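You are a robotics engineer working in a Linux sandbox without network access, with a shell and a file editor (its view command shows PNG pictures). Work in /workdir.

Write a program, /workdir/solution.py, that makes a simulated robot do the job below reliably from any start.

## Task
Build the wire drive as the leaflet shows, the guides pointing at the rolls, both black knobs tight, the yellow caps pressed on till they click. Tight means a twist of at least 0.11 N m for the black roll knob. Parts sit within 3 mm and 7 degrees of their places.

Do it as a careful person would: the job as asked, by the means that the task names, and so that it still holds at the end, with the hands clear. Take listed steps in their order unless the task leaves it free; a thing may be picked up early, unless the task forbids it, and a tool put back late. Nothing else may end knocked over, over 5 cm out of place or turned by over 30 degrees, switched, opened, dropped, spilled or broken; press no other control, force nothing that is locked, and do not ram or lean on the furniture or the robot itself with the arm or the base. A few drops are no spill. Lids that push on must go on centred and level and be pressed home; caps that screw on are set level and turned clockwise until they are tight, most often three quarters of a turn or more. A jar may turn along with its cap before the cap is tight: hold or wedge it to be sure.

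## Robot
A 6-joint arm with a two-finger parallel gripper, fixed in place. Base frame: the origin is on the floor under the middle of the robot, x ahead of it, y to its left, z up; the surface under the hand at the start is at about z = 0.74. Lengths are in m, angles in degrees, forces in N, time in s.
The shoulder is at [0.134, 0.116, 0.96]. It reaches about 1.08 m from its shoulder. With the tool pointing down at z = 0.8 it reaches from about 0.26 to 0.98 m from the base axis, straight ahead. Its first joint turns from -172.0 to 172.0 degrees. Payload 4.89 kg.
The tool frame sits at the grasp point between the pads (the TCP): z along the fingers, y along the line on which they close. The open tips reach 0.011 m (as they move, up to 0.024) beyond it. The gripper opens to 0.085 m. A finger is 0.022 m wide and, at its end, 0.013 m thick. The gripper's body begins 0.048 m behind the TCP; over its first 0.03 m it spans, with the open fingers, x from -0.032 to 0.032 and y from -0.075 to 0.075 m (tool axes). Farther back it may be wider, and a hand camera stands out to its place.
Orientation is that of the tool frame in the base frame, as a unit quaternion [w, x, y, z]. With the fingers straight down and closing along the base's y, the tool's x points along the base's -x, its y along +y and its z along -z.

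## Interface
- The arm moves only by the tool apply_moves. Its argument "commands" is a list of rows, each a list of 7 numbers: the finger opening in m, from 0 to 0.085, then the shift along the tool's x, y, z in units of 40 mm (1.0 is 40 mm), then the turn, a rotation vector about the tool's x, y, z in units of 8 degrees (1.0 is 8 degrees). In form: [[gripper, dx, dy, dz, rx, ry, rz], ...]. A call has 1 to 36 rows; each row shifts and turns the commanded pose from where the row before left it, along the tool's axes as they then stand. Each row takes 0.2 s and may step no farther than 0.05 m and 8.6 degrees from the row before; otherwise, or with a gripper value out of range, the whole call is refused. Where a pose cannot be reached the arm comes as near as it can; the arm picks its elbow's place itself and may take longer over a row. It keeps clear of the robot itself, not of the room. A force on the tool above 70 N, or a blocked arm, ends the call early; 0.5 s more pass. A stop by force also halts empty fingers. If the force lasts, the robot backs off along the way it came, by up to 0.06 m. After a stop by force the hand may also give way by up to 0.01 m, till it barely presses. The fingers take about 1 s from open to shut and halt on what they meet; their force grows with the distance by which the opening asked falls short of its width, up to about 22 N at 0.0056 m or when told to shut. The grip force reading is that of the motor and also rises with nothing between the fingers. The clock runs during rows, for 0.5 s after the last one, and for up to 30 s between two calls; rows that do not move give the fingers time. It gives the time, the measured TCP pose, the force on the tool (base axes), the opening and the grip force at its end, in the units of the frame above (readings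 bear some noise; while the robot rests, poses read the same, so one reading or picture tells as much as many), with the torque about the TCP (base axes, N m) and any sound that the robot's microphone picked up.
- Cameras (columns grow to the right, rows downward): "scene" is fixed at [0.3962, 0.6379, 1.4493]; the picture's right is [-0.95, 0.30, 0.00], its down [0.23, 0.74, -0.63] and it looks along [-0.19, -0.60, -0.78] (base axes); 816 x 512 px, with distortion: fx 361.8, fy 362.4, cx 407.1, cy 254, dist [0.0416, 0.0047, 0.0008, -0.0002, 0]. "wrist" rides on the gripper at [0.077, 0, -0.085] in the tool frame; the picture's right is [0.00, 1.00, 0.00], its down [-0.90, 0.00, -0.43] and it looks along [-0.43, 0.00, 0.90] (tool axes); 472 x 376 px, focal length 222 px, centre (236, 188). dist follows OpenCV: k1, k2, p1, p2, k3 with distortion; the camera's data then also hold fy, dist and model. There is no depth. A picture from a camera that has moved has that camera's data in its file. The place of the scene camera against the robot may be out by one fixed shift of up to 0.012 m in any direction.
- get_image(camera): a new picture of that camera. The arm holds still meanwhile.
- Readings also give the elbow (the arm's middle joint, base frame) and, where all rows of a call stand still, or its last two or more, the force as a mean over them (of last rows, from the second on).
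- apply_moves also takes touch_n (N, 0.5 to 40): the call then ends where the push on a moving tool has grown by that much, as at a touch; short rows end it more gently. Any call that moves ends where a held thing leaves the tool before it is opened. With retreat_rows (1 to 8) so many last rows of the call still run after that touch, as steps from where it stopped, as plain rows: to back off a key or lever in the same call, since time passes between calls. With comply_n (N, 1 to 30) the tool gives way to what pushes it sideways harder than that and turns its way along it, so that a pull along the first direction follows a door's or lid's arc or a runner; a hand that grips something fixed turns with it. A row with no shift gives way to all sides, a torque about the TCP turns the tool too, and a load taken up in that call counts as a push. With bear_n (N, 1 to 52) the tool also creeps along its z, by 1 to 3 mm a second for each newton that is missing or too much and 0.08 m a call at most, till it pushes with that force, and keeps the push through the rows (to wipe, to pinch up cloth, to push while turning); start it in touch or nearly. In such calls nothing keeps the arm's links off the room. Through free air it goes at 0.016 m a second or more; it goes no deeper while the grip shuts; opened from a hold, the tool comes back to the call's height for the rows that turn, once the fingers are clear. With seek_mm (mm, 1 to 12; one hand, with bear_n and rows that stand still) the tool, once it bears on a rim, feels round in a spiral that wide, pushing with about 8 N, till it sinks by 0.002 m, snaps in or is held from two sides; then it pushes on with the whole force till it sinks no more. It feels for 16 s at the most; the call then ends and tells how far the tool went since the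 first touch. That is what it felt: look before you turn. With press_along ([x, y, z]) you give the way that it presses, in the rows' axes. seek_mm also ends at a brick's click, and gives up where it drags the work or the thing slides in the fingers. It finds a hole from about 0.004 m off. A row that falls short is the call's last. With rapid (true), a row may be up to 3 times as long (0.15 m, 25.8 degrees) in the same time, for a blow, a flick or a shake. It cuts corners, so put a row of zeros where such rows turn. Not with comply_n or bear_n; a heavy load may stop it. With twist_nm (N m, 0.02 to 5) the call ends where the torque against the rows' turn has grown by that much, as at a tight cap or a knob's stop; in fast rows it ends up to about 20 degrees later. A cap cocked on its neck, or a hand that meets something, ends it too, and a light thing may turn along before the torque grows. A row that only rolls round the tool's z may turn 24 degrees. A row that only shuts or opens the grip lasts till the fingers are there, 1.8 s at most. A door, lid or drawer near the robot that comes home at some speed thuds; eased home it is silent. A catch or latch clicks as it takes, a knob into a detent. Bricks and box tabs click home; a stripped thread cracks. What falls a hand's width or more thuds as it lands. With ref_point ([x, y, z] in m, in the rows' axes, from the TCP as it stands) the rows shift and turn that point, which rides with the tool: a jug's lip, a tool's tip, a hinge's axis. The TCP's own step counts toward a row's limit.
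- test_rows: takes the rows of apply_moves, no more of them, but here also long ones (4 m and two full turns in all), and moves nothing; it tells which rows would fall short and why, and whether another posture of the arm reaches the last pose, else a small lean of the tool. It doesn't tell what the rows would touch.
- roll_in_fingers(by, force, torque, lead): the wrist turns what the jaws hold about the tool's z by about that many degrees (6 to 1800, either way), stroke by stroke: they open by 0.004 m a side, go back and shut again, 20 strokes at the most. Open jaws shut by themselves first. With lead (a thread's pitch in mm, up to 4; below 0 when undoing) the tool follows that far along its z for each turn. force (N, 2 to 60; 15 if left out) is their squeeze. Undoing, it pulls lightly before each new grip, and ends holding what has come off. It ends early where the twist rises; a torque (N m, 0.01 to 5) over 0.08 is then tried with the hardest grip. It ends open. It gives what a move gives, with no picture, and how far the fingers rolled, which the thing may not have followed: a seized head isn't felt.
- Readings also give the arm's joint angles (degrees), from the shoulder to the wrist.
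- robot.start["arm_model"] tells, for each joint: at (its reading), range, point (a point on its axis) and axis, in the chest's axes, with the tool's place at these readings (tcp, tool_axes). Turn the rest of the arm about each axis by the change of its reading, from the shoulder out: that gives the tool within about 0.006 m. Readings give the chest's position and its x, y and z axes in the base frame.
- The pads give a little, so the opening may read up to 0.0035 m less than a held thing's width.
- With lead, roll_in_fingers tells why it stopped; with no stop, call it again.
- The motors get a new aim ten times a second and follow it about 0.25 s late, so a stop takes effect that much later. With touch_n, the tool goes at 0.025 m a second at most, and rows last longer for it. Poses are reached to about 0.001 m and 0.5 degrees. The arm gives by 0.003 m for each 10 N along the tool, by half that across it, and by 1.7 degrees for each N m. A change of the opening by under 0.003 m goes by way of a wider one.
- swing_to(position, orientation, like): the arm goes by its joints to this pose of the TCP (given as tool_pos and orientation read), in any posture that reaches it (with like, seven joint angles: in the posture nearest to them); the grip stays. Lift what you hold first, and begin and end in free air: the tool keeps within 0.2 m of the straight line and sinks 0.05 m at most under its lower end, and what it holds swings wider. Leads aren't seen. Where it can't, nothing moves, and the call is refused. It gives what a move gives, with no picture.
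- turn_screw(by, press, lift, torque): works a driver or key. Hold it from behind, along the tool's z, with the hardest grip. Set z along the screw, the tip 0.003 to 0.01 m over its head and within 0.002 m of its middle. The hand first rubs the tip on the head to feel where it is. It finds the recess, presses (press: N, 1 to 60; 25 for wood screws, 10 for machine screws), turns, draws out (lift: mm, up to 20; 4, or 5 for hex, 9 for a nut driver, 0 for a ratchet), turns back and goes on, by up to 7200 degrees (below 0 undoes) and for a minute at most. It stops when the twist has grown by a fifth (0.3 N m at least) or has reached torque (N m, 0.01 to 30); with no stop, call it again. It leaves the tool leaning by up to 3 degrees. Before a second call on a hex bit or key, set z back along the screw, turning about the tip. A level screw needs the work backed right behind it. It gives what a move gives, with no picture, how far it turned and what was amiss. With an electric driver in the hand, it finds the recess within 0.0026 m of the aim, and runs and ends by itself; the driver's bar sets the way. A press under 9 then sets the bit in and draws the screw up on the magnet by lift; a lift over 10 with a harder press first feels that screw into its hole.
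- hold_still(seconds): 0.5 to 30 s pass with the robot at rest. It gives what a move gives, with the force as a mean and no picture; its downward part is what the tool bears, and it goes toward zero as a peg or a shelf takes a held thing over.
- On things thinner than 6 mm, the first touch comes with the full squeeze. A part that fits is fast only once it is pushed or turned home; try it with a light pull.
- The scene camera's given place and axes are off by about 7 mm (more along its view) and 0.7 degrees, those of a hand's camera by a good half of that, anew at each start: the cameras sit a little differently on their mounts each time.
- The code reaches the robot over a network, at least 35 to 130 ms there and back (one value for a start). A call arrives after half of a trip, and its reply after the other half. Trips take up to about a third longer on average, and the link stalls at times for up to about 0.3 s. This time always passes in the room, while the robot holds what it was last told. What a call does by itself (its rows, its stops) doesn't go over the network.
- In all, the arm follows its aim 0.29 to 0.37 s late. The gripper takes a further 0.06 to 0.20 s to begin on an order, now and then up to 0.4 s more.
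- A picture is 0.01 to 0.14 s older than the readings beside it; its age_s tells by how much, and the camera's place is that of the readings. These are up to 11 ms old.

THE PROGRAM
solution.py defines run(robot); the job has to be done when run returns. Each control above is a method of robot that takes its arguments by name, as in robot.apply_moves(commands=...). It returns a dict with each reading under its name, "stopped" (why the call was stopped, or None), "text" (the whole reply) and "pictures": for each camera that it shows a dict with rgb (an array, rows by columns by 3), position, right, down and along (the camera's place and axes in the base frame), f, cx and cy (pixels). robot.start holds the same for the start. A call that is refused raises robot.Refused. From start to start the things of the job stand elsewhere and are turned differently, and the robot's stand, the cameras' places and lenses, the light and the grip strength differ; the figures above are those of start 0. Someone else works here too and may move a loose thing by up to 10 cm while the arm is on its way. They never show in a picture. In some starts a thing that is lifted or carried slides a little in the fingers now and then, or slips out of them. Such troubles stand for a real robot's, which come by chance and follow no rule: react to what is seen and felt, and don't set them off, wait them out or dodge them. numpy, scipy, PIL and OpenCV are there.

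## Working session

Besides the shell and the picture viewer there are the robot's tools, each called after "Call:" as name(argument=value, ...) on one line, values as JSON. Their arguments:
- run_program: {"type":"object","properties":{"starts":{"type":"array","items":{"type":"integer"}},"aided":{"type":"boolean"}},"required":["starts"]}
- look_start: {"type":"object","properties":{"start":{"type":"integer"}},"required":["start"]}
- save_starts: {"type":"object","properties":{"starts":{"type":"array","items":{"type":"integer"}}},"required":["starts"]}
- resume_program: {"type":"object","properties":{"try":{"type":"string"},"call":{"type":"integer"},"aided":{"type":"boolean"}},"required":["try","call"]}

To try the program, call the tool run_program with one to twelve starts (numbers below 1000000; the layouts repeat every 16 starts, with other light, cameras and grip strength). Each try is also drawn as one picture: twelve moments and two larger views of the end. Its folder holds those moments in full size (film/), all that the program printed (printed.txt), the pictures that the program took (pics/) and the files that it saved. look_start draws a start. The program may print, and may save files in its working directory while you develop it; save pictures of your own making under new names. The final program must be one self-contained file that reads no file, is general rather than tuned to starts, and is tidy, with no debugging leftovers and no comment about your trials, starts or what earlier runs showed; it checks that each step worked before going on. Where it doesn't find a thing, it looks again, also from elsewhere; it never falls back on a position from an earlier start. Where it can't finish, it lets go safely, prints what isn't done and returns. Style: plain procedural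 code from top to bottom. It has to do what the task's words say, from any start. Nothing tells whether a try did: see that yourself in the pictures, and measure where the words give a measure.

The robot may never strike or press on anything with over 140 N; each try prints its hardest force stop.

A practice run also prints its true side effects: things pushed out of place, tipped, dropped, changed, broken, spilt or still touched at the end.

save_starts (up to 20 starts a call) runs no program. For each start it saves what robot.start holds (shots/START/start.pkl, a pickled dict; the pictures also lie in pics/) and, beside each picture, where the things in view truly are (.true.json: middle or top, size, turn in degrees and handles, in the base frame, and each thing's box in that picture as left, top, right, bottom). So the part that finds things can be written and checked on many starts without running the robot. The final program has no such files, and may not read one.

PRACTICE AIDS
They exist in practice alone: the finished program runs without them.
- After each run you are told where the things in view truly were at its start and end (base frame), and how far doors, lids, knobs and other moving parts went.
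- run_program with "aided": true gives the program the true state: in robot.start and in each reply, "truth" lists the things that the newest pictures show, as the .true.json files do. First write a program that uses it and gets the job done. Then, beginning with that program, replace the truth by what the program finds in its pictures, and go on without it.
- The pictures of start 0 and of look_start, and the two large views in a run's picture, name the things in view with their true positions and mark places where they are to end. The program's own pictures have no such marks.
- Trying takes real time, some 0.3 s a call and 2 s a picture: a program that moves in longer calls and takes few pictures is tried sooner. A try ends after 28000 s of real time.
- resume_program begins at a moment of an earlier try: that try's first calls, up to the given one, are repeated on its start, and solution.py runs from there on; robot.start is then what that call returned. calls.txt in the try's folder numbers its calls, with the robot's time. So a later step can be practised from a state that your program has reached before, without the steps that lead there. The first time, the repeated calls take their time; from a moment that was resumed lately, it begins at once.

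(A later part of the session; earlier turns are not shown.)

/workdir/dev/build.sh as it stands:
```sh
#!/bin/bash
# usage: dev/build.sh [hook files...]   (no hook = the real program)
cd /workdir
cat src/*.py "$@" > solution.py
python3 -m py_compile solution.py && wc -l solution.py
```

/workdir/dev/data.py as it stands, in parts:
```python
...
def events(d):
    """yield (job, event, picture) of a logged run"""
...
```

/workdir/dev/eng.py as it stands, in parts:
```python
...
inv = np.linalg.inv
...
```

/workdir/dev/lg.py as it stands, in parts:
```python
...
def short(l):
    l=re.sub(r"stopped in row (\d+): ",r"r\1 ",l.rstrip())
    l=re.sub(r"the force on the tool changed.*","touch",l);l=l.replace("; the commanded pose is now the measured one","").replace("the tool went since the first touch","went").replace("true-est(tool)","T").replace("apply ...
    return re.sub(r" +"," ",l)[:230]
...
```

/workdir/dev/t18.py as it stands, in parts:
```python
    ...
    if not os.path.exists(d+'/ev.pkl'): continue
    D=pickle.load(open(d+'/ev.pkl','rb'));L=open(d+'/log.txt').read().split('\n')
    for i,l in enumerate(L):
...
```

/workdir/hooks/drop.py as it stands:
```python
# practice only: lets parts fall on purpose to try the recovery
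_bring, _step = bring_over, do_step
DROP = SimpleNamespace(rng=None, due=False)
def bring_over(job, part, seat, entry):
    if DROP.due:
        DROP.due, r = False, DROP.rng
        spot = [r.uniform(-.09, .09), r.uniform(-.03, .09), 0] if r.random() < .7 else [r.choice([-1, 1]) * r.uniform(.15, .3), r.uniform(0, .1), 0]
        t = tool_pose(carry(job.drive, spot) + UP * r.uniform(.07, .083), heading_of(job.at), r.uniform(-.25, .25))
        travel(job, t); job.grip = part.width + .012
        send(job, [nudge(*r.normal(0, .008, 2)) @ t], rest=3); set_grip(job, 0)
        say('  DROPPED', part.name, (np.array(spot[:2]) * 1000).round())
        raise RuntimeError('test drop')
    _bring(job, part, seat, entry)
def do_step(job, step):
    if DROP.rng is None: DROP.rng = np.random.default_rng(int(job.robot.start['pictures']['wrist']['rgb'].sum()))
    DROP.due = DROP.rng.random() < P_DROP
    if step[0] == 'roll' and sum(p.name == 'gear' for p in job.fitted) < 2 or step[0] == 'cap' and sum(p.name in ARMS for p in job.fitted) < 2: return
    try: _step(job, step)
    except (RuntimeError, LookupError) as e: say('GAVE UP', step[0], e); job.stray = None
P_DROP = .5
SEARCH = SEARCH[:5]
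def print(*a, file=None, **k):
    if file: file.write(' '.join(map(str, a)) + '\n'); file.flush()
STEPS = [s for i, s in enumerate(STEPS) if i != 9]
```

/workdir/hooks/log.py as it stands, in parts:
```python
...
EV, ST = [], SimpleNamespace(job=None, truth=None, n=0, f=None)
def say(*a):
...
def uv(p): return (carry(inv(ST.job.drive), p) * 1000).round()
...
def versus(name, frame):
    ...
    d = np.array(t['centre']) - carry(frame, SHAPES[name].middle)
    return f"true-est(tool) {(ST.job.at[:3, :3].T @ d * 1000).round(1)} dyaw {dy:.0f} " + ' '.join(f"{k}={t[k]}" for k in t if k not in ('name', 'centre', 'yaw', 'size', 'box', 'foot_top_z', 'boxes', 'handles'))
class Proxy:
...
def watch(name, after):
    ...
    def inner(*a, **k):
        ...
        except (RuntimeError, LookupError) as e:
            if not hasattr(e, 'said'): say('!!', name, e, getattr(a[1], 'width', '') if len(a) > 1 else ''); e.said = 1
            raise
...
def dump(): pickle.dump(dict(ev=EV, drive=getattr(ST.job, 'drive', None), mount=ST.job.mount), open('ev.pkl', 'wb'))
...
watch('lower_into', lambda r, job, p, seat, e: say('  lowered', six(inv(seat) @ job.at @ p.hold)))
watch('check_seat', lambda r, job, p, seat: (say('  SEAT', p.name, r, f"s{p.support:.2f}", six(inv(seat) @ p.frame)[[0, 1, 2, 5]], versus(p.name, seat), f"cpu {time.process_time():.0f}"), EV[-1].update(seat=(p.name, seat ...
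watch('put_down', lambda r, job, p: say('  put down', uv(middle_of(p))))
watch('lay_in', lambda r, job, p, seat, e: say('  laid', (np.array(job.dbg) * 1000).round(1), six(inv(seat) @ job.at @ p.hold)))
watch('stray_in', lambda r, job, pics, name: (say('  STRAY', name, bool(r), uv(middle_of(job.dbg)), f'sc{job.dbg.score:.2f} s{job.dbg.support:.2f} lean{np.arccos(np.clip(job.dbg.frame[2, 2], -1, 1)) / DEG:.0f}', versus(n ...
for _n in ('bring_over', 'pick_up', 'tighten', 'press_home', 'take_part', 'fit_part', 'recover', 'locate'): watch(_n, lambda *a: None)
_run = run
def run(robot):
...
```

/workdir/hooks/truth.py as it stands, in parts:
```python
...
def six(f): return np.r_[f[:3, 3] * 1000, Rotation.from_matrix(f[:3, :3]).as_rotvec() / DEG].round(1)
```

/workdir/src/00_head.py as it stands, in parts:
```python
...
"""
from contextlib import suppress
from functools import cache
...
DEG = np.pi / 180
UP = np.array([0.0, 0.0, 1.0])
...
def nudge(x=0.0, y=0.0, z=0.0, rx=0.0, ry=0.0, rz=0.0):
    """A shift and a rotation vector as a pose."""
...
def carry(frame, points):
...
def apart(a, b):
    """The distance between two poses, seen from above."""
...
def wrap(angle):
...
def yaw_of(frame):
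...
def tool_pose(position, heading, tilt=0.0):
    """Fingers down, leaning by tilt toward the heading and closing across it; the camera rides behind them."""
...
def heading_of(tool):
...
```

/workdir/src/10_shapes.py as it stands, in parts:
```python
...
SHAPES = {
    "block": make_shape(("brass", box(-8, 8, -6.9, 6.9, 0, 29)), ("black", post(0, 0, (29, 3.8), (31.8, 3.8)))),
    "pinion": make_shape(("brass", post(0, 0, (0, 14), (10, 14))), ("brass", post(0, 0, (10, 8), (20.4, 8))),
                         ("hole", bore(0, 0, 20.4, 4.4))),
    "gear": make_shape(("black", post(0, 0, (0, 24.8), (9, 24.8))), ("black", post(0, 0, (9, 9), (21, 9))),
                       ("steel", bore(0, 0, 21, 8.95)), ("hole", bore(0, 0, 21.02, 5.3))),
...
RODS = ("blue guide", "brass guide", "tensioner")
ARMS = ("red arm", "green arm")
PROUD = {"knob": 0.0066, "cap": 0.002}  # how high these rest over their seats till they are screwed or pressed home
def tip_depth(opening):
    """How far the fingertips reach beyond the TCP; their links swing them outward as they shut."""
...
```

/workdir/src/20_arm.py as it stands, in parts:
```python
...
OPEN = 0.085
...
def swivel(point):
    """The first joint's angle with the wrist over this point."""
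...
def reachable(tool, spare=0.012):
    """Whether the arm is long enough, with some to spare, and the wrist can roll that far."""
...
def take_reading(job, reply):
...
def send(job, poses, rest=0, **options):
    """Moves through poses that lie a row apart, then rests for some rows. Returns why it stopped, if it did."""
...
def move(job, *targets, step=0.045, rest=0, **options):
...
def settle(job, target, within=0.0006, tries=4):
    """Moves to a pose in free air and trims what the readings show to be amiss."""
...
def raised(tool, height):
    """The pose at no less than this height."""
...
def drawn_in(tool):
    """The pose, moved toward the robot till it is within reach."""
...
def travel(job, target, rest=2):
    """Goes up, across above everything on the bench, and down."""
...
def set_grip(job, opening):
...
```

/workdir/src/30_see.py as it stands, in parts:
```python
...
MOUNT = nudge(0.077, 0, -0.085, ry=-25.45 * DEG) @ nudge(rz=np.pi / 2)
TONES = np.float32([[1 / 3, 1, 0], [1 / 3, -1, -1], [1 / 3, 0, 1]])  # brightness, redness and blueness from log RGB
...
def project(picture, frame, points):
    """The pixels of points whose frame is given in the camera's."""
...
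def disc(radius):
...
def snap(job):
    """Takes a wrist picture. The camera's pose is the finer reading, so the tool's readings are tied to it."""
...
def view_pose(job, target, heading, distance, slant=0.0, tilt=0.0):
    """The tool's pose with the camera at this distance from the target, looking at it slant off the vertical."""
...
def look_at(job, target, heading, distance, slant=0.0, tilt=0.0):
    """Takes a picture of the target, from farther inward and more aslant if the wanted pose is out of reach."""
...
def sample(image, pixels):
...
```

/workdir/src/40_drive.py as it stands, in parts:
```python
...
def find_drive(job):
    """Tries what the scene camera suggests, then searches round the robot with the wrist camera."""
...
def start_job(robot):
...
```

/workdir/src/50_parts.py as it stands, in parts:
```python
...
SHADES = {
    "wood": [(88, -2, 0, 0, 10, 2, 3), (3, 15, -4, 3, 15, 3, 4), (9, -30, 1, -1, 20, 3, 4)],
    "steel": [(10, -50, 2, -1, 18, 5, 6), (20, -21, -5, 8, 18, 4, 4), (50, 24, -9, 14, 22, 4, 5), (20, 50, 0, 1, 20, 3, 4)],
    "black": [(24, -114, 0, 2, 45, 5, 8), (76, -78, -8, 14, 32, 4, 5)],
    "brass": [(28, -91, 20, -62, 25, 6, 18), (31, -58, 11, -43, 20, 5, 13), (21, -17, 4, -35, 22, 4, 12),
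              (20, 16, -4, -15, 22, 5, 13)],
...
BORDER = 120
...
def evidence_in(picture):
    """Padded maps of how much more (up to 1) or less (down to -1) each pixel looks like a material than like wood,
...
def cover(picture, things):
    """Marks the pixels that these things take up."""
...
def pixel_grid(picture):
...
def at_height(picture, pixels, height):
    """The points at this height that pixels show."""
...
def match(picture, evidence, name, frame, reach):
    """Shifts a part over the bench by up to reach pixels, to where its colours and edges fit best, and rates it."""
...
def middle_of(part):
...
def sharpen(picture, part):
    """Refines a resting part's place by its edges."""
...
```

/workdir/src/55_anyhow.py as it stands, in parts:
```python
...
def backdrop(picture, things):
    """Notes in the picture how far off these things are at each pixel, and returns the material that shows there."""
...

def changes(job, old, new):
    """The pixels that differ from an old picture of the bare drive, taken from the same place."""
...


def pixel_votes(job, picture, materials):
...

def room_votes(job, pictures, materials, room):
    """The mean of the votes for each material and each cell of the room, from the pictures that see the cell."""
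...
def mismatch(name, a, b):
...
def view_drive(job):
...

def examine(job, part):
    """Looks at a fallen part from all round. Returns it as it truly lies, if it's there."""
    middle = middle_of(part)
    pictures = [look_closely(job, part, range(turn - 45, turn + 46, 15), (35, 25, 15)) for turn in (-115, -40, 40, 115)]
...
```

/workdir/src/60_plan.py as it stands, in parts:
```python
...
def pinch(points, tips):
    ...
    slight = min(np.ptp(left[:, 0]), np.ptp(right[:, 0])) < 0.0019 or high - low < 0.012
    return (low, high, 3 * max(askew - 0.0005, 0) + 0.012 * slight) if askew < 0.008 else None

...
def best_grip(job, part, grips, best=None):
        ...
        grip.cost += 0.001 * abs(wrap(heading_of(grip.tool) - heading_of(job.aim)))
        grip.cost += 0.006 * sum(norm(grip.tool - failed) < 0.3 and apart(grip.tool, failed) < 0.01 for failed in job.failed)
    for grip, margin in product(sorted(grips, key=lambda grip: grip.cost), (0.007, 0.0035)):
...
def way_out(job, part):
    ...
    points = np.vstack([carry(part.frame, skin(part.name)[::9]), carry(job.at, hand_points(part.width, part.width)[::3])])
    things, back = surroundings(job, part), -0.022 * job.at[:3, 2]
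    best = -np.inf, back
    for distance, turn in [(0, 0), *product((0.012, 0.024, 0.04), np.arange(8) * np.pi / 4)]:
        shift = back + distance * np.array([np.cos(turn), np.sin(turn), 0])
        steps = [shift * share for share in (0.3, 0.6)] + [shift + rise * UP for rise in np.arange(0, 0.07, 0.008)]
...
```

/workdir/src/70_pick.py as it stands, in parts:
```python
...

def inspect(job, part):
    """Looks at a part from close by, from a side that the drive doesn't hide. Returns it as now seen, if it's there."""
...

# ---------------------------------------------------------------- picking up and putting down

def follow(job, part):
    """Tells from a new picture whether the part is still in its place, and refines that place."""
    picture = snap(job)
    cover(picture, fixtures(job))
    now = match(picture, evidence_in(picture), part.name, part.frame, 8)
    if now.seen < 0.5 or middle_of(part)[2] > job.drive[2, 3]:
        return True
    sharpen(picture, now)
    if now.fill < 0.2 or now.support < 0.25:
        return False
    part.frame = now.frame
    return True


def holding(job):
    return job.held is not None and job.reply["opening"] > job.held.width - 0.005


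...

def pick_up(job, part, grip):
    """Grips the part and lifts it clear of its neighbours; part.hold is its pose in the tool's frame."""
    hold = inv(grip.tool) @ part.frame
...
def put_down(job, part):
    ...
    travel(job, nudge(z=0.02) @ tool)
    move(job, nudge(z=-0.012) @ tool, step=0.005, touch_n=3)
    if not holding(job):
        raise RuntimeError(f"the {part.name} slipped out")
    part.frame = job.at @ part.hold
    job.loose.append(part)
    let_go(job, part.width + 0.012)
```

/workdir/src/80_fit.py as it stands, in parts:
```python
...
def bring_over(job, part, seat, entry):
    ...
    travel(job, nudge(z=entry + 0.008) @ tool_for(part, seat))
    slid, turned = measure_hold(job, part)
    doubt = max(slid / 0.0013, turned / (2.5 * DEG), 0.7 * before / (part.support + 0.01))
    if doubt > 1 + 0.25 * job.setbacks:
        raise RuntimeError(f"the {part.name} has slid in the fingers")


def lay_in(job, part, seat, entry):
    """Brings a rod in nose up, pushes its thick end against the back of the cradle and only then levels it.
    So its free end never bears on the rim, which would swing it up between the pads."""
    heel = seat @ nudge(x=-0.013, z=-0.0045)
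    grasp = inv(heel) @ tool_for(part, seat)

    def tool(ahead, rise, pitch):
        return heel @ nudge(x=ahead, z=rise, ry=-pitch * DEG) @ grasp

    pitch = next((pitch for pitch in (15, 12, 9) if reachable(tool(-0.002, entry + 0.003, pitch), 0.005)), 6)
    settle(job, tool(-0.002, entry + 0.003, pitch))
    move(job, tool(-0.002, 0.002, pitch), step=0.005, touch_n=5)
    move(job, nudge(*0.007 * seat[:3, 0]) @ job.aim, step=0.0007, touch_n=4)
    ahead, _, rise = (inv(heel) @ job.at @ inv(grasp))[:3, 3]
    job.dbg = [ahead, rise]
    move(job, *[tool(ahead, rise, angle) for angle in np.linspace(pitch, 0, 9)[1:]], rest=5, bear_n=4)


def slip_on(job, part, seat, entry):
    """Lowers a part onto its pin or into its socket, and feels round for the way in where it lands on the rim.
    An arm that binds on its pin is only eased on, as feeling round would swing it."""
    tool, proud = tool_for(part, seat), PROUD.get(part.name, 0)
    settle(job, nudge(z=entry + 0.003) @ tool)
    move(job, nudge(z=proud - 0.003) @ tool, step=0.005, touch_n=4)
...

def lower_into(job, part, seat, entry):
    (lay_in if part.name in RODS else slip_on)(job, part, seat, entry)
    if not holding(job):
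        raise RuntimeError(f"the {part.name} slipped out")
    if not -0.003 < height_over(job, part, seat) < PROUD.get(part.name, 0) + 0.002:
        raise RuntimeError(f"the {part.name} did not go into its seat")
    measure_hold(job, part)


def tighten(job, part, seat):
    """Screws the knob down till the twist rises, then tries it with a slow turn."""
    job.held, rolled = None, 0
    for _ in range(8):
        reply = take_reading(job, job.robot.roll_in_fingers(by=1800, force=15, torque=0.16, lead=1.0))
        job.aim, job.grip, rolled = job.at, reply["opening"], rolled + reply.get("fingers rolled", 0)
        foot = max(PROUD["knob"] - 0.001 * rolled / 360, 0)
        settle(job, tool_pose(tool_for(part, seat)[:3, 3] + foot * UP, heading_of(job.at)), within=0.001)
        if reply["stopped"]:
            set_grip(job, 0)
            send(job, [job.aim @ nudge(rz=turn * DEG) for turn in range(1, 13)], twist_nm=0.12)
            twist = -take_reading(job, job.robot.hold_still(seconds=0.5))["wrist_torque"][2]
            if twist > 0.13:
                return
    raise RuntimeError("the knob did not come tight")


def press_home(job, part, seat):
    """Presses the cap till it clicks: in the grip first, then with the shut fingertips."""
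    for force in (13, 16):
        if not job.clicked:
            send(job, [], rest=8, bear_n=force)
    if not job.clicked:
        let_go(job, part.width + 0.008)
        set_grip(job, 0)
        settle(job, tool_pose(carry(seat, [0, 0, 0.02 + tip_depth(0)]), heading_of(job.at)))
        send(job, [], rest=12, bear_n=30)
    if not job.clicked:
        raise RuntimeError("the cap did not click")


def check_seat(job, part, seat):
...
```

```bash
cd /workdir && python3 - <<'E'
def sub(f,a,b,n=1):
    s=open(f).read();assert a in s,(f,a);open(f,'w').write(s.replace(a,b,n))
def between(f,a,b,new):
    s=open(f).read();i=s.index(a);j=s.index(b,i) if b else len(s);open(f,'w').write(s[:i]+new+s[j:])
f='src/70_pick.py'
between(f,'def inspect(job, part):','# ---------------------------------------------------------------- picking up','''def look_closely(job, part, turns, slants):
    """Takes a picture of a part from the first of these sides and slants where the drive doesn't hide it."""
    middle, views = middle_of(part), []
    for turn, slant in product(turns, slants):
        view = middle, swivel(middle) + turn * DEG, 0.18, slant * DEG, max(slant - 25, 0) * DEG
        tool = view_pose(job, *view)
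        hidden = hidden_share(job, part, carry(tool, MOUNT[:3, 3]))
        views.append((hidden + 0.0005 * abs(turn - turns[0]) + 0.003 * abs(slant - slants[0]) + (not reachable(tool)), view))
    job.grip = OPEN
    return look_at(job, *min(views, key=lambda each: each[0])[1])


def inspect(job, part):
    """Looks at a part from close by, and from all round if it may have fallen. Returns it as now seen, if it's there."""
    middle = middle_of(part)
    forget(job, part)
    found = take_note(job, look_closely(job, part, (0, -30, 30, -60, 60, -90, 90, -125, 125), (15, 30, 45)), middle, 0.125)
    seen = next((new for new in found if new.name == part.name and norm(middle_of(new) - middle) < 0.025), None)
    if part.name not in job.lost:
        return seen
    forget(job, seen)
    part = seen or part
    pictures = [look_closely(job, part, turn + np.array([0, -20, 20, -40, 40]), (38, 25, 12)) for turn in (-120, -40, 40, 120)]
    room = SimpleNamespace(frame=nudge(*middle_of(part)[:2] - 0.07, job.bench), counts=(71, 71, 32))
    part = fallen_part(job, pictures, part.name, room, part.frame)
    job.loose += [part] if part else []
    return part


def locate(job, name):
    """A loose part of this kind, just seen from close by. Where none is known, the bench is searched."""
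    views = SEARCH[:5] + SURVEY + SEARCH[5:]
    for _ in range(len(views) + 12):
        known = [part for part in job.loose if part.name == name and quality(job, part) > 0.15]
        if known:
            if part := inspect(job, max(known, key=lambda part: quality(job, part))):
                return part
        elif views:
            u, v, turn, *rest = views.pop(0)
            survey(job, u, v, turn + 30 * (job.setbacks % 3) * (-1) ** job.setbacks, *rest)
    job.lost.add(name)
    job.stray = name
    raise RuntimeError(f"the {name} was not found")


''')
between(f,'def follow(job, part):','def holding','''def follow(job, part):
    """Tells from a new picture whether an upright part is still in its place on the bench, and refines that place."""
    if not part.upright or middle_of(part)[2] > job.drive[2, 3]:
        return True
    picture = snap(job)
    cover(picture, fixtures(job))
    now = match(picture, evidence_in(picture), part.name, part.frame, 8)
    if now.seen < 0.5:
        return True
    sharpen(picture, now)
    if now.fill < 0.2 or now.support < 0.25:
        return False
    part.frame = now.frame
    return True


''')
sub(f,'''def pick_up(job, part, grip):
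    """Grips the part and lifts it clear of its neighbours; part.hold is its pose in the tool's frame."""''','''def grasp(job, part, grip):
    """Shuts the fingers on the part; part.hold is then its pose in the tool's frame."""''')
sub(f,'''    measure_hold(job, part)
    if move(job, nudge(*way_out(job, part)) @ job.aim, step=0.015):
''','''    measure_hold(job, part)


def pick_up(job, part, grip):
    grasp(job, part, grip)
    if move(job, nudge(*way_out(job, part)) @ job.aim, step=0.015):
''')
sub(f,'''    move(job, nudge(z=-0.012) @ tool, step=0.005, touch_n=3)
    if not holding(job):
        raise RuntimeError(f"the {part.name} slipped out")
''','''    move(job, nudge(z=-0.012) @ tool, step=0.005, touch_n=3)
    if not holding(job):
        raise RuntimeError(f"the {part.name} slipped out")
    if job.at[2, 3] > tool[2, 3] + 0.008:
        job.failed.append(tool)
        raise RuntimeError(f"something lies where the {part.name} was to be put down")
''')
between('src/55_anyhow.py','\n\ndef examine(job, part):',None,'\n\n')
f='src/60_plan.py'
sub(f,'''    things, back = surroundings(job, part), -0.022 * job.at[:3, 2]
''','''    things, back = surroundings(job, part), -0.022 * job.at[:3, 2]
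    if middle_of(part)[2] > job.drive[2, 3]:
        return 0.035 * UP
''')
sub(f,'0.012 * slight','0.02 * slight')
sub(f,'grip.cost += 0.006 * sum(','grip.cost += 0.01 * sum(')
f='src/80_fit.py'
between(f,'def lay_in(','def slip_on(','''def lay_in(job, part, seat, entry):
    """Brings a rod in nose up till its thick end meets the back of the cradle, and keeps it there while it is
    levelled and lowered. So its free end never bears on the rim, which would swing it up between the pads."""
    heel = seat @ nudge(x=-0.013, z=-0.0045)
    from_heel = inv(heel) @ tool_for(part, seat)

    def tool(ahead, rise, pitch):
        return heel @ nudge(x=ahead, z=rise, ry=-pitch * DEG) @ from_heel

    pitch = next((pitch for pitch in (15, 12, 9) if reachable(tool(-0.003, entry + 0.002, pitch), 0.005)), 7)
    rise = 0.0072 - 0.013 * np.sin(pitch * DEG)
    settle(job, tool(-0.003, entry + 0.002, pitch))
    move(job, tool(-0.003, rise, pitch), step=0.005, touch_n=5)
    if not move(job, nudge(*0.007 * seat[:3, 0]) @ job.aim, step=0.0007, touch_n=4):
        raise RuntimeError(f"the {part.name} missed its cradle")
    ahead, _, rise = (inv(heel) @ job.at @ inv(from_heel))[:3, 3]
    job.dbg = [ahead, rise]
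    levelling = [tool(ahead, rise, angle) for angle in np.linspace(pitch, 0, 7)[1:]]
    lowering = [tool(ahead, height, 0) for height in np.linspace(rise, 0.0005, 5)]
    move(job, *levelling, *lowering, rest=2, bear_n=3, press_along=part.hold[:3, 0].tolist())


''')
between(f,'def lower_into(',None,'''def lower_into(job, part, seat, entry):
    (lay_in if part.name in RODS else slip_on)(job, part, seat, entry)
    if not holding(job):
        raise RuntimeError(f"the {part.name} slipped out")
    if not -0.003 < height_over(job, part, seat) < max(PROUD.get(part.name, 0) + 0.0014, 0.002) \\
            or apart(job.at @ part.hold, seat) > 0.0035:
        raise RuntimeError(f"the {part.name} did not go into its seat")


def tighten(job, part, seat):
    """Screws the knob down till the twist rises, then tries it with a slow turn."""
    job.held, job.stray, foot = None, part.name, height_over(job, part, seat)
    for _ in range(6):
        reply = take_reading(job, job.robot.roll_in_fingers(by=1800, force=15, torque=0.16, lead=1.0))
        job.aim, job.grip = job.at, max(reply["opening"], part.width + 0.008)
        if reply["opening"] < part.width - 0.005:
            raise RuntimeError("the knob came off its stud")
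        foot = max(foot - 0.001 * reply.get("fingers rolled", 0) / 360, 0)
        settle(job, tool_pose(tool_for(part, seat)[:3, 3] + foot * UP, heading_of(job.at)), within=0.001)
        if reply["stopped"]:
            set_grip(job, 0)
            send(job, [job.aim @ nudge(rz=turn * DEG) for turn in range(1, 13)], twist_nm=0.12)
            if take_reading(job, job.robot.hold_still(seconds=0.5))["wrist_torque"][2] < -0.13:
                return
    let_go(job, part.width + 0.008)
    raise RuntimeError("the knob did not come tight")


def press_home(job, part, seat):
    """Presses the cap till it clicks: in the grip first, then with the shut fingertips."""
    for force in (13, 16):
        if not job.clicked:
            send(job, [], rest=8, bear_n=force)
    if not job.clicked:
        job.stray = part.name
        let_go(job, part.width + 0.008)
        set_grip(job, 0)
        settle(job, tool_pose(carry(seat, [0, 0, 0.02 + tip_depth(0)]), heading_of(job.at)))
        send(job, [], rest=12, bear_n=25)
    if not job.clicked:
        raise RuntimeError("the cap did not click")


def in_seat(part, seat):
    """Whether the part is in its seat, if not yet swung, screwed or pressed home."""
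    offset = inv(seat) @ part.frame
    swing = np.clip(yaw_of(offset), -0.25, 0.25) if part.name in ARMS else 0
    height = np.clip(offset[2, 3], 0, PROUD.get(part.name, 0))
    return mismatch(part.name, part.frame, seat @ nudge(z=height, rz=swing)) < 0.003


def check_seat(job, part, seat, pictures):
    """Measures a released part, trying also the ways in which it can sit amiss. Tells whether it is in its seat."""
    guesses = [seat]
    if part.name in RODS:
        guesses += [seat @ nudge(x=-0.013, ry=-pitch * DEG) @ nudge(x=0.013) for pitch in (8, 16, 24)]
    if part.name in ARMS:
        guesses += [seat @ nudge(rz=swing * DEG) for swing in (-3, 3, -6, 6, -10, 10)]
    for picture in pictures:
        backdrop(picture, [thing for thing in fixtures(job) if thing is not part])
    part.support, part.frame = max((fit_pose(pictures, part.name, guess) for guess in guesses), key=lambda each: each[0])
    return part.support > 0.27 and in_seat(part, seat)


def straighten(job, part, seat):
    """Swings an arm into line by shutting the fingers on the end of its bar."""
    if abs(yaw_of(inv(seat) @ part.frame)) > 1.2 * DEG:
        tips = carry(seat, [0.074 * np.sign(part.shape.middle[0]), -0.00565, 0.012])
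        tools = [tool_pose(tips + tip_depth(0.0145) * UP, yaw_of(seat) + turn) for turn in (0, np.pi)]
        tool = min(tools, key=lambda tool: abs(wrap(heading_of(tool) - heading_of(job.at))) + 9 * (not reachable(tool)))
        job.grip = 0.038
        travel(job, nudge(z=0.02) @ tool)
        settle(job, nudge(z=0.008) @ tool)
        if not move(job, tool, step=0.004, touch_n=6):
            set_grip(job, 0.011)
        let_go(job, 0.024)
        check_seat(job, part, seat, [snap(job)])
    if abs(yaw_of(inv(seat) @ part.frame)) > 2.5 * DEG:
        raise RuntimeError(f"the {part.name} stands askew")


def take_part(job, name):
    """Gets a part of this kind into the grip that fits it, by way of a free spot where it lies awkwardly."""
    for _ in range(6):
        part = locate(job, name)
        grip = choose_grip(job, part)
        pick_up(job, part, grip)
        if grip.final:
            return part
        put_down(job, part)
    raise RuntimeError(f"the {name} could not be gripped for fitting")


def look_along(job, part):
    """Looks for a part that has slipped out, on the bench under the way that it was carried. Tells if it's found."""
    way = np.array([job.at[:3, 3], middle_of(part)]) * [1, 1, 0] + job.bench * UP
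    known = sum(other.name == part.name for other in job.loose)
    for spot in np.linspace(*way, int(norm(way[1] - way[0]) / 0.15) + 2):
        take_note(job, look_at(job, spot, swivel(spot), 0.28, 12 * DEG))
        if sum(other.name == part.name for other in job.loose) > known:
            return True
    return False


def free_hand(job):
    """Puts down what the fingers hold, or looks where it has fallen."""
    part = job.held
    send(job, [], rest=3)
    if holding(job):
        put_down(job, part)
    elif part:
        job.held, job.grip = None, OPEN
        job.lost.add(part.name)
        job.stray = None if look_along(job, part) else part.name


def clear_drive(job, seat):
    """Looks for a part that may be astray on the drive. Returns it if it's in the seat, else takes it off."""
    part = search_drive(job, job.stray)
    if part and in_seat(part, seat):
        return part
    if part:
        job.lost.add(part.name)
        pick_up(job, part, choose_grip(job, part))
        job.stray = None
        put_down(job, part)
    job.stray = None


def fit_part(job, name, seat, entry):
    """Takes up one step where it stands, be it fresh or after a setback."""
    job.clicked, checked = False, True
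    if job.held:
        free_hand(job)
    part = clear_drive(job, seat) if job.stray else None
    if part is None:
        part, checked = take_part(job, name), name in PROUD
        seat = roomiest(job, part, seat)
        bring_over(job, part, seat, entry)
        lower_into(job, part, seat, entry)
    elif name in PROUD:
        part.frame, part.upright = seat @ nudge(z=(inv(seat) @ part.frame)[2, 3]), True
        grasp(job, part, choose_grip(job, part))
        seat = roomiest(job, part, seat)
    if name in PROUD:
        (tighten if name == "knob" else press_home)(job, part, seat)
    job.stray = name
    let_go(job, max(job.grip, job.reply["opening"] + 0.008))
    if not (checked or check_seat(job, part, seat, [snap(job)])):
        raise RuntimeError(f"the {name} does not seem to be in its seat")
    if name in ARMS:
        straighten(job, part, seat)
    else:
        part.frame = seat
    job.stray, part.seat, part.entry = None, seat, entry
    job.fitted.append(part)


def do_step(job, name, seat, entry):
    for job.setbacks in range(9):
        try:
            return fit_part(job, name, seat, entry)
        except RuntimeError as trouble:
            print("Setback:", trouble)
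    raise RuntimeError(f"the {name} could not be fitted")


def check_all(job):
    """Looks once more at the parts that only lie or swing in their seats, and fits them again if they have moved."""
    pictures = view_drive(job)
    for part in [part for part in job.fitted if part.name in RODS + ARMS]:
        swung = not check_seat(job, part, part.seat, pictures) or abs(yaw_of(inv(part.seat) @ part.frame)) > 2.5 * DEG
        if swung:
            job.fitted, job.stray = [other for other in job.fitted if other is not part], part.name
            do_step(job, part.name, part.seat, part.entry)


def run(robot):
    job = start_job(robot)
    try:
        find_drive(job)
        for view in SURVEY:
            survey(job, *view)
        for name, place, yaw, entry in STEPS:
            do_step(job, name, job.drive @ nudge(*np.array(place) / 1000, rz=yaw * DEG), entry / 1000)
        check_all(job)
        print("The wire drive is built.")
    except (RuntimeError, robot.Refused) as trouble:
        missing = Counter(step[0] for step in STEPS) - Counter(part.name for part in job.fitted)
        print(f"Stopped, as {trouble}. Not fitted:", ", ".join(missing.elements()) or "nothing")
    with suppress(RuntimeError, robot.Refused):
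        if holding(job):
            put_down(job, job.held)
    with suppress(RuntimeError, robot.Refused):
        travel(job, drawn_in(raised(job.aim, job.bench + 0.25)))
''')
sub('src/00_head.py','from contextlib','from collections import Counter\nfrom contextlib')
E
(OMP_NUM_THREADS=1 python3 dev/t19.py 019_start80:64 019_start81 019_start82 019_start83 019_start86 019_start89 019_start90 > v/o1.txt 2>&1 &  OMP_NUM_THREADS=1 python3 dev/t19.py 019_start85:101:380:546:633 019_start87:78:175:375:535:581 019_start88:97:223:495:554:660:767:793 > v/o2.txt 2>&1; wait); cat v/o1.txt v/o2.txt
```

```text
80 64 block 6 FOUND s0.55 sc0.93 [  8. -11.   8.] lean91 False true (array([  7., -11.,   8.]), 90) 12s
81 174 roll 6 none s0.18 sc0.52 [-40.  33.  21.] lean103 None true (array([-68.,  39.,  21.]), 17) 12s
82 58 block 6 FOUND s0.52 sc0.91 [-62. -42.   6.] lean89 False true (array([-62., -42.,   7.]), 90) 12s
83 69 block 6 none s0.00 sc0.00 [ 116. -682. -796.] lean0 None true (array([186., -10., -56.]), 0) 9s
83 122 pinion 6 FOUND s0.38 sc0.97 [-83. -18.  10.] lean5 False true (array([-82., -19.,  10.]), 0) 12s
86 72 block 6 FOUND s0.47 sc0.93 [-10.   0.   9.] lean89 False true (array([-9.,  1., 10.]), 90) 12s
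89 60 block 6 FOUND s0.44 sc0.91 [-27. -20.   9.] lean88 False true (array([-27., -19.,   8.]), 90) 11s
89 81 block 6 FOUND s0.43 sc0.90 [-86. -28.   9.] lean87 False true (array([-86., -27.,   8.]), 90) 11s
90 61 block 6 FOUND s0.47 sc0.79 [-75. -14.  17.] lean0 False true (array([-77., -14.,  16.]), 0) 12s
85 101 gear 6 none s0.21 sc0.34 [ 4.  0. 20.] lean80 None true (array([129., -88., -61.]), 0) 15s
85 380 brass guide 6 none s0.24 sc-0.12 [-112.  -30.   10.] lean66 None true (array([-229.,  -76.,  -64.]), 150) 12s
85 546 red arm 6 none s0.17 sc-0.10 [-29.  -4.  13.] lean19 None true (array([267., -17., -63.]), 0) 18s
85 633 green arm 6 FOUND s0.59 sc0.80 [-30. 110.  11.] lean14 False true (array([-29., 110.,  11.]), 15) 18s
87 78 pinion 6 none s0.00 sc0.00 [  68. -680. -802.] lean0 None true (array([-173.,   12.,  -62.]), 0) 11s
87 175 gear 6 none s0.11 sc-0.06 [56. 20. 23.] lean46 None true (array([153.,  17., -54.]), 20) 14s
87 375 brass guide 6 none s0.19 sc-0.20 [-47.  18.  16.] lean128 None true (array([232.,  74., -64.]), 139) 12s
87 535 tensioner 6 none s0.12 sc0.24 [-50.  29.  13.] lean102 None true (array([146.,  47., -65.]), 65) 13s
87 581 tensioner 6 none s0.13 sc0.23 [-50.  28.  13.] lean118 None true (array([146.,  47., -65.]), 65) 13s
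88 97 gear 6 none s0.14 sc-0.03 [13.  3. 21.] lean91 None true (array([239., 154., -61.]), 0) 15s
88 223 blue guide 6 none s0.00 sc0.00 [ 118. -729. -812.] lean0 None true (array([-174.,   -4.,  -65.]), 30) 10s
88 495 red arm 6 none s0.11 sc-0.18 [96. 43. 17.] lean101 None true (array([184.,  42., -63.]), 0) 17s
88 554 green arm 6 none s0.15 sc-0.30 [-28. -25.  25.] lean127 None true (array([271.,   1., -63.]), 0) 17s
88 660 tensioner 6 FOUND s0.45 sc0.31 [-14.  31.  30.] lean7 False true (array([-15.,  32.,  30.]), 49) 14s
88 767 cap 6 FOUND s0.28 sc0.95 [75. 78. 19.] lean101 False true (array([75., 76., 18.]), 84) 12s
88 793 cap 6 FOUND s0.39 sc0.95 [76. 77. 18.] lean93 False true (array([75., 76., 18.]), 84) 13s
```

```bash
cd /workdir && cat > dev/t20.py <<'E'
import sys
exec(open('/workdir/dev/data.py').read())
# t20.py run n material : pictures and pixel votes of a stray search
E=list(events('runs/'+sys.argv[1]));i=next(i for i,(j,e) in enumerate(E) if e['n']==int(sys.argv[2]));job,e=E[i];k=e.get('count',6)
pics=[x['pic']() for _,x in E[i-k+1:i+1]];job.loose=[SimpleNamespace(name=n,shape=SHAPES[n],frame=f) for n,f in e.get('loose',[])]
rows=[]
for p,o in zip(pics,job.views):
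    if k==6: p.before=o
    v=pixel_votes(job,p,[sys.argv[3]])[0]
    rows.append(np.vstack([p.rgb[20:280,76:396,::-1],np.dstack([(v[20:280,76:396]+1)*127]*3)]).astype(np.uint8))
cv2.imwrite('v/a.png',np.hstack(rows))
E
OMP_NUM_THREADS=1 python3 dev/t20.py 019_start81 174 steel
```

```text
(no output)
```

View /workdir/v/a.png

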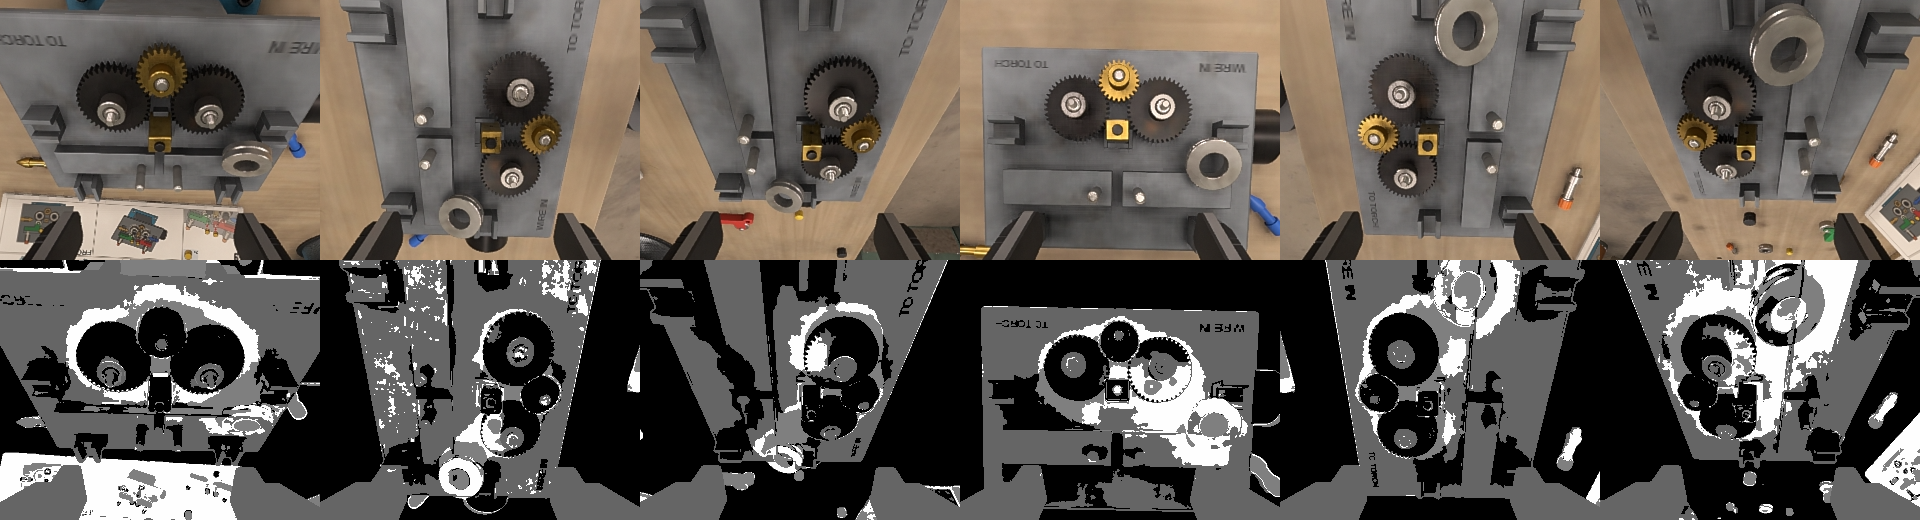

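```bash
cd /workdir && cat > dev/ed.py <<'E'
def sub(f,a,b,n=1):
    s=open(f).read();assert a in s,(f,a);open(f,'w').write(s.replace(a,b,n))
def between(f,a,b,new):
    s=open(f).read();i=s.index(a);j=s.index(b,i) if b else len(s);open(f,'w').write(s[:i]+new+s[j:])
E
python3 - <<'E'
exec(open('dev/ed.py').read())
f='src/55_anyhow.py'
between(f,'def changes(','def room_votes','''def novelty(job, old, new):
    """How far each pixel differs from an old picture of the bare drive: 1, or 0.3 where a shadow may be the cause."""
    points = at_height(new, pixel_grid(new), job.drive[2, 3] + 0.01)
    before = sample(old.rgb, project(old, inv(old.given @ job.mount), points.reshape(-1, 3)).reshape(*points.shape[:2], 2))
    before, now = (np.log(cv2.GaussianBlur(np.maximum(rgb, 0), (0, 0), 0.8) + 40) for rgb in (before, new.rgb))
    lighter, darker = (now - cv2.dilate(before, disc(1))).max(2), (cv2.erode(before, disc(1)) - now).max(2)
    tinted = norm((now - before) @ TONES[:, 1:], axis=2) > 0.06
    return np.where((lighter > 0.09) | (darker > 0.4) | tinted & (darker > 0), 1, 0.3 * (darker > 0.09))


def pixel_votes(job, picture, materials):
    """For each material, how far each pixel shows it where something else was to be expected (-1 to 1)."""
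    evidence = {key: value[BORDER:-BORDER, BORDER:-BORDER] for key, value in evidence_in(picture).items()}
    like = {key: evidence[key] > np.maximum(evidence["any"] - 0.3, -0.4) for key in SHADES if key != "wood"}
    like.update(wood=evidence["any"] < 0.2, hole=True)
    backdrop(picture, fixtures(job)[:1])
    bare = picture.depth
    stuff = backdrop(picture, fixtures(job) + job.loose)
    novel = 1.0 - np.any([(cv2.dilate(np.uint8(stuff == key), disc(1)) > 0) & like[key] for key in like], axis=0)
    if picture.before:
        novel = np.where(np.isfinite(bare) & (bare == picture.depth), novelty(job, picture.before, picture), novel)
    return np.array([np.where(like[key], 1.3 * novel - 0.3, novel - 1) for key in materials])


''')
E
(OMP_NUM_THREADS=1 python3 dev/t19.py 019_start80:64 019_start81 019_start82 019_start83:122 019_start90 019_start85:101:633 > v/o1.txt 2>&1 &  OMP_NUM_THREADS=1 python3 dev/t19.py 019_start87:175:535 019_start88:97:660:767:793 > v/o2.txt 2>&1; wait); cat v/o1.txt v/o2.txt | sed 's/array//'
```

```text
80 64 block 6 FOUND s0.55 sc0.92 [  8. -11.   8.] lean92 False true (([  7., -11.,   8.]), 90) 12s
81 174 roll 6 FOUND s0.59 sc0.77 [-69.  40.  21.] lean15 False true (([-68.,  39.,  21.]), 17) 14s
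82 58 block 6 FOUND s0.51 sc0.91 [-62. -42.   6.] lean89 False true (([-62., -42.,   7.]), 90) 12s
83 122 pinion 6 FOUND s0.39 sc0.98 [-83. -20.  10.] lean4 False true (([-82., -19.,  10.]), 0) 12s
90 61 block 6 FOUND s0.47 sc0.77 [-75. -14.  17.] lean0 False true (([-77., -14.,  16.]), 0) 11s
85 101 gear 6 none s0.23 sc0.03 [-121.  -18.   15.] lean50 None true (([-185.,  -47.,  -61.]), 0) 12s
85 633 green arm 6 FOUND s0.59 sc0.80 [-30. 110.  11.] lean14 False true (([-29., 110.,  11.]), 15) 17s
87 175 gear 6 none s0.15 sc-0.16 [83. 26. 22.] lean103 None true (([153.,  17., -54.]), 20) 15s
87 535 tensioner 6 none s0.17 sc0.09 [-47.  15.  17.] lean139 None true (([146.,  47., -65.]), 65) 13s
88 97 gear 6 none s0.15 sc-0.27 [115. 115.  12.] lean116 None true (([239., 154., -61.]), 0) 12s
88 660 tensioner 6 FOUND s0.46 sc0.32 [-14.  31.  30.] lean7 False true (([-15.,  32.,  30.]), 49) 13s
88 767 cap 6 FOUND s0.29 sc0.95 [76. 77. 18.] lean74 False true (([75., 76., 18.]), 84) 11s
88 793 cap 6 FOUND s0.32 sc0.95 [76. 77. 18.] lean107 False true (([75., 76., 18.]), 84) 10s
```

```bash
cd /workdir && python3 - <<'E'
exec(open('dev/ed.py').read())
f='hooks/log.py'
between(f,"watch('check_seat'","watch('put_down'","""watch('check_seat', lambda r, job, p, seat, pics: (say('  SEAT' if len(pics) == 1 else '  FINAL', p.name, r, f"s{p.support:.2f} mm{mismatch(p.name, p.frame, seat) * 1000:.1f}", six(inv(seat) @ p.frame)[[0, 1, 2, 5]], versus(p.name, seat)), EV[-1].update(seat=(p.name, seat))))
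watch('do_step', lambda r, job, *a: (say('DONE', a[0], f"cpu {time.process_time():.0f}"), dump()))
""")
between(f,"watch('stray_in'","_run = run","""def stray_note(r, job, pics, name, room, hint=None):
    s, sc, f = job.dbg; f = r.frame if r else f
    say('  STRAY' if len(pics) == 6 else '  EXAM', name, bool(r), r and r.upright, uv(carry(f, SHAPES[name].middle)), f's{s:.2f} sc{sc:.2f} lean{np.arccos(np.clip(f[2, 2], -1, 1)) / DEG:.0f}', versus(name, f) if r else '')
    EV[-1].update(stray=name, count=len(pics), room=room, hint=hint, loose=[(p.name, p.frame) for p in job.loose]); dump()
watch('fallen_part', stray_note)
for _n in ('bring_over', 'pick_up', 'grasp', 'tighten', 'press_home', 'take_part', 'fit_part', 'locate', 'straighten', 'free_hand', 'clear_drive'): watch(_n, lambda *a: None)
""")
sub(f,"getattr(a[1], 'width', '') if len(a) > 1 else ''","getattr(a[1], 'width', '') if len(a) > 1 and name == 'grasp' else ''")
open('hooks/drop.py','w').write('''# practice only: lets parts fall on purpose to try the recovery
_bring, _step, _fit = bring_over, do_step, fit_part
DROP = SimpleNamespace(rng=None, due=False)
def bring_over(job, part, seat, entry):
    if DROP.due:
        DROP.due, r = False, DROP.rng
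        spot = [r.uniform(-.1, .1), r.uniform(-.03, .09), 0] if r.random() < .4 else carry(inv(job.drive), job.at[:3, 3] + r.uniform(0, .6) * (seat[:3, 3] - job.at[:3, 3])) * [1, 1, 0]
        t = drawn_in(tool_pose(carry(job.drive, spot) + UP * r.uniform(.07, .083), heading_of(job.at), r.uniform(-.15, .15)))
        travel(job, t); job.grip = part.width + .012
        send(job, [nudge(*r.normal(0, .008, 2)) @ t], rest=3); set_grip(job, 0)
        say('  DROPPED', part.name, (np.array(spot[:2]) * 1000).round())
        raise RuntimeError('test drop')
    _bring(job, part, seat, entry)
def fit_part(job, *a):
    if job.setbacks > 4: raise RuntimeError('cut')
    return _fit(job, *a)
def do_step(job, name, seat, entry):
    if DROP.rng is None: DROP.rng = np.random.default_rng(int(job.robot.start['pictures']['wrist']['rgb'].sum()))
    DROP.due = DROP.rng.random() < P_DROP.get(name, .35)
    if name == 'roll' and sum(p.name == 'gear' for p in job.fitted) < 2 or name == 'cap' and sum(p.name in ARMS for p in job.fitted) < 2: return
    if job.reply['clock'] > 2300: return
    try: _step(job, name, seat, entry)
    except RuntimeError as e:
        say('GAVE UP', name, e); job.stray = None
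        if job.held: job.held = None; set_grip(job, OPEN)
P_DROP = dict(cap=.7, knob=.7, block=.2)
SEARCH = SEARCH[:5]
def print(*a, file=None, **k):
    if file: file.write(' '.join(map(str, a)) + '\\n'); file.flush()
STEPS = [s for i, s in enumerate(STEPS) if i != 9]
''')
E
cat > dev/sm.py <<'E'
import sys,re
# sm.py pattern runs... : matching log lines, shortened
for d in sys.argv[2:]:
    print('==',d.split('/')[-1]);last=None
    for l in open(d+'/log.txt'):
        if re.search(sys.argv[1],l) and 'test drop' not in l and ' cut ' not in l:
            l=re.sub(r" +"," ",l.strip().replace('true-est(tool)','T').replace('; the commanded pose is now the measured one','').replace('the arm was stopped on its way: stopped in ',''));l=re.sub(r"^[\d.]+ ","",l).replace('[ ','[').replace('. ',' ').replace('.]',']')
            print(l[:135])
E
dev/build.sh hooks/truth.py hooks/log.py hooks/drop.py; python3 -m pyflakes solution.py 2>&1 | head
```

```text
1754 solution.py
python3.13: No module named pyflakes
```

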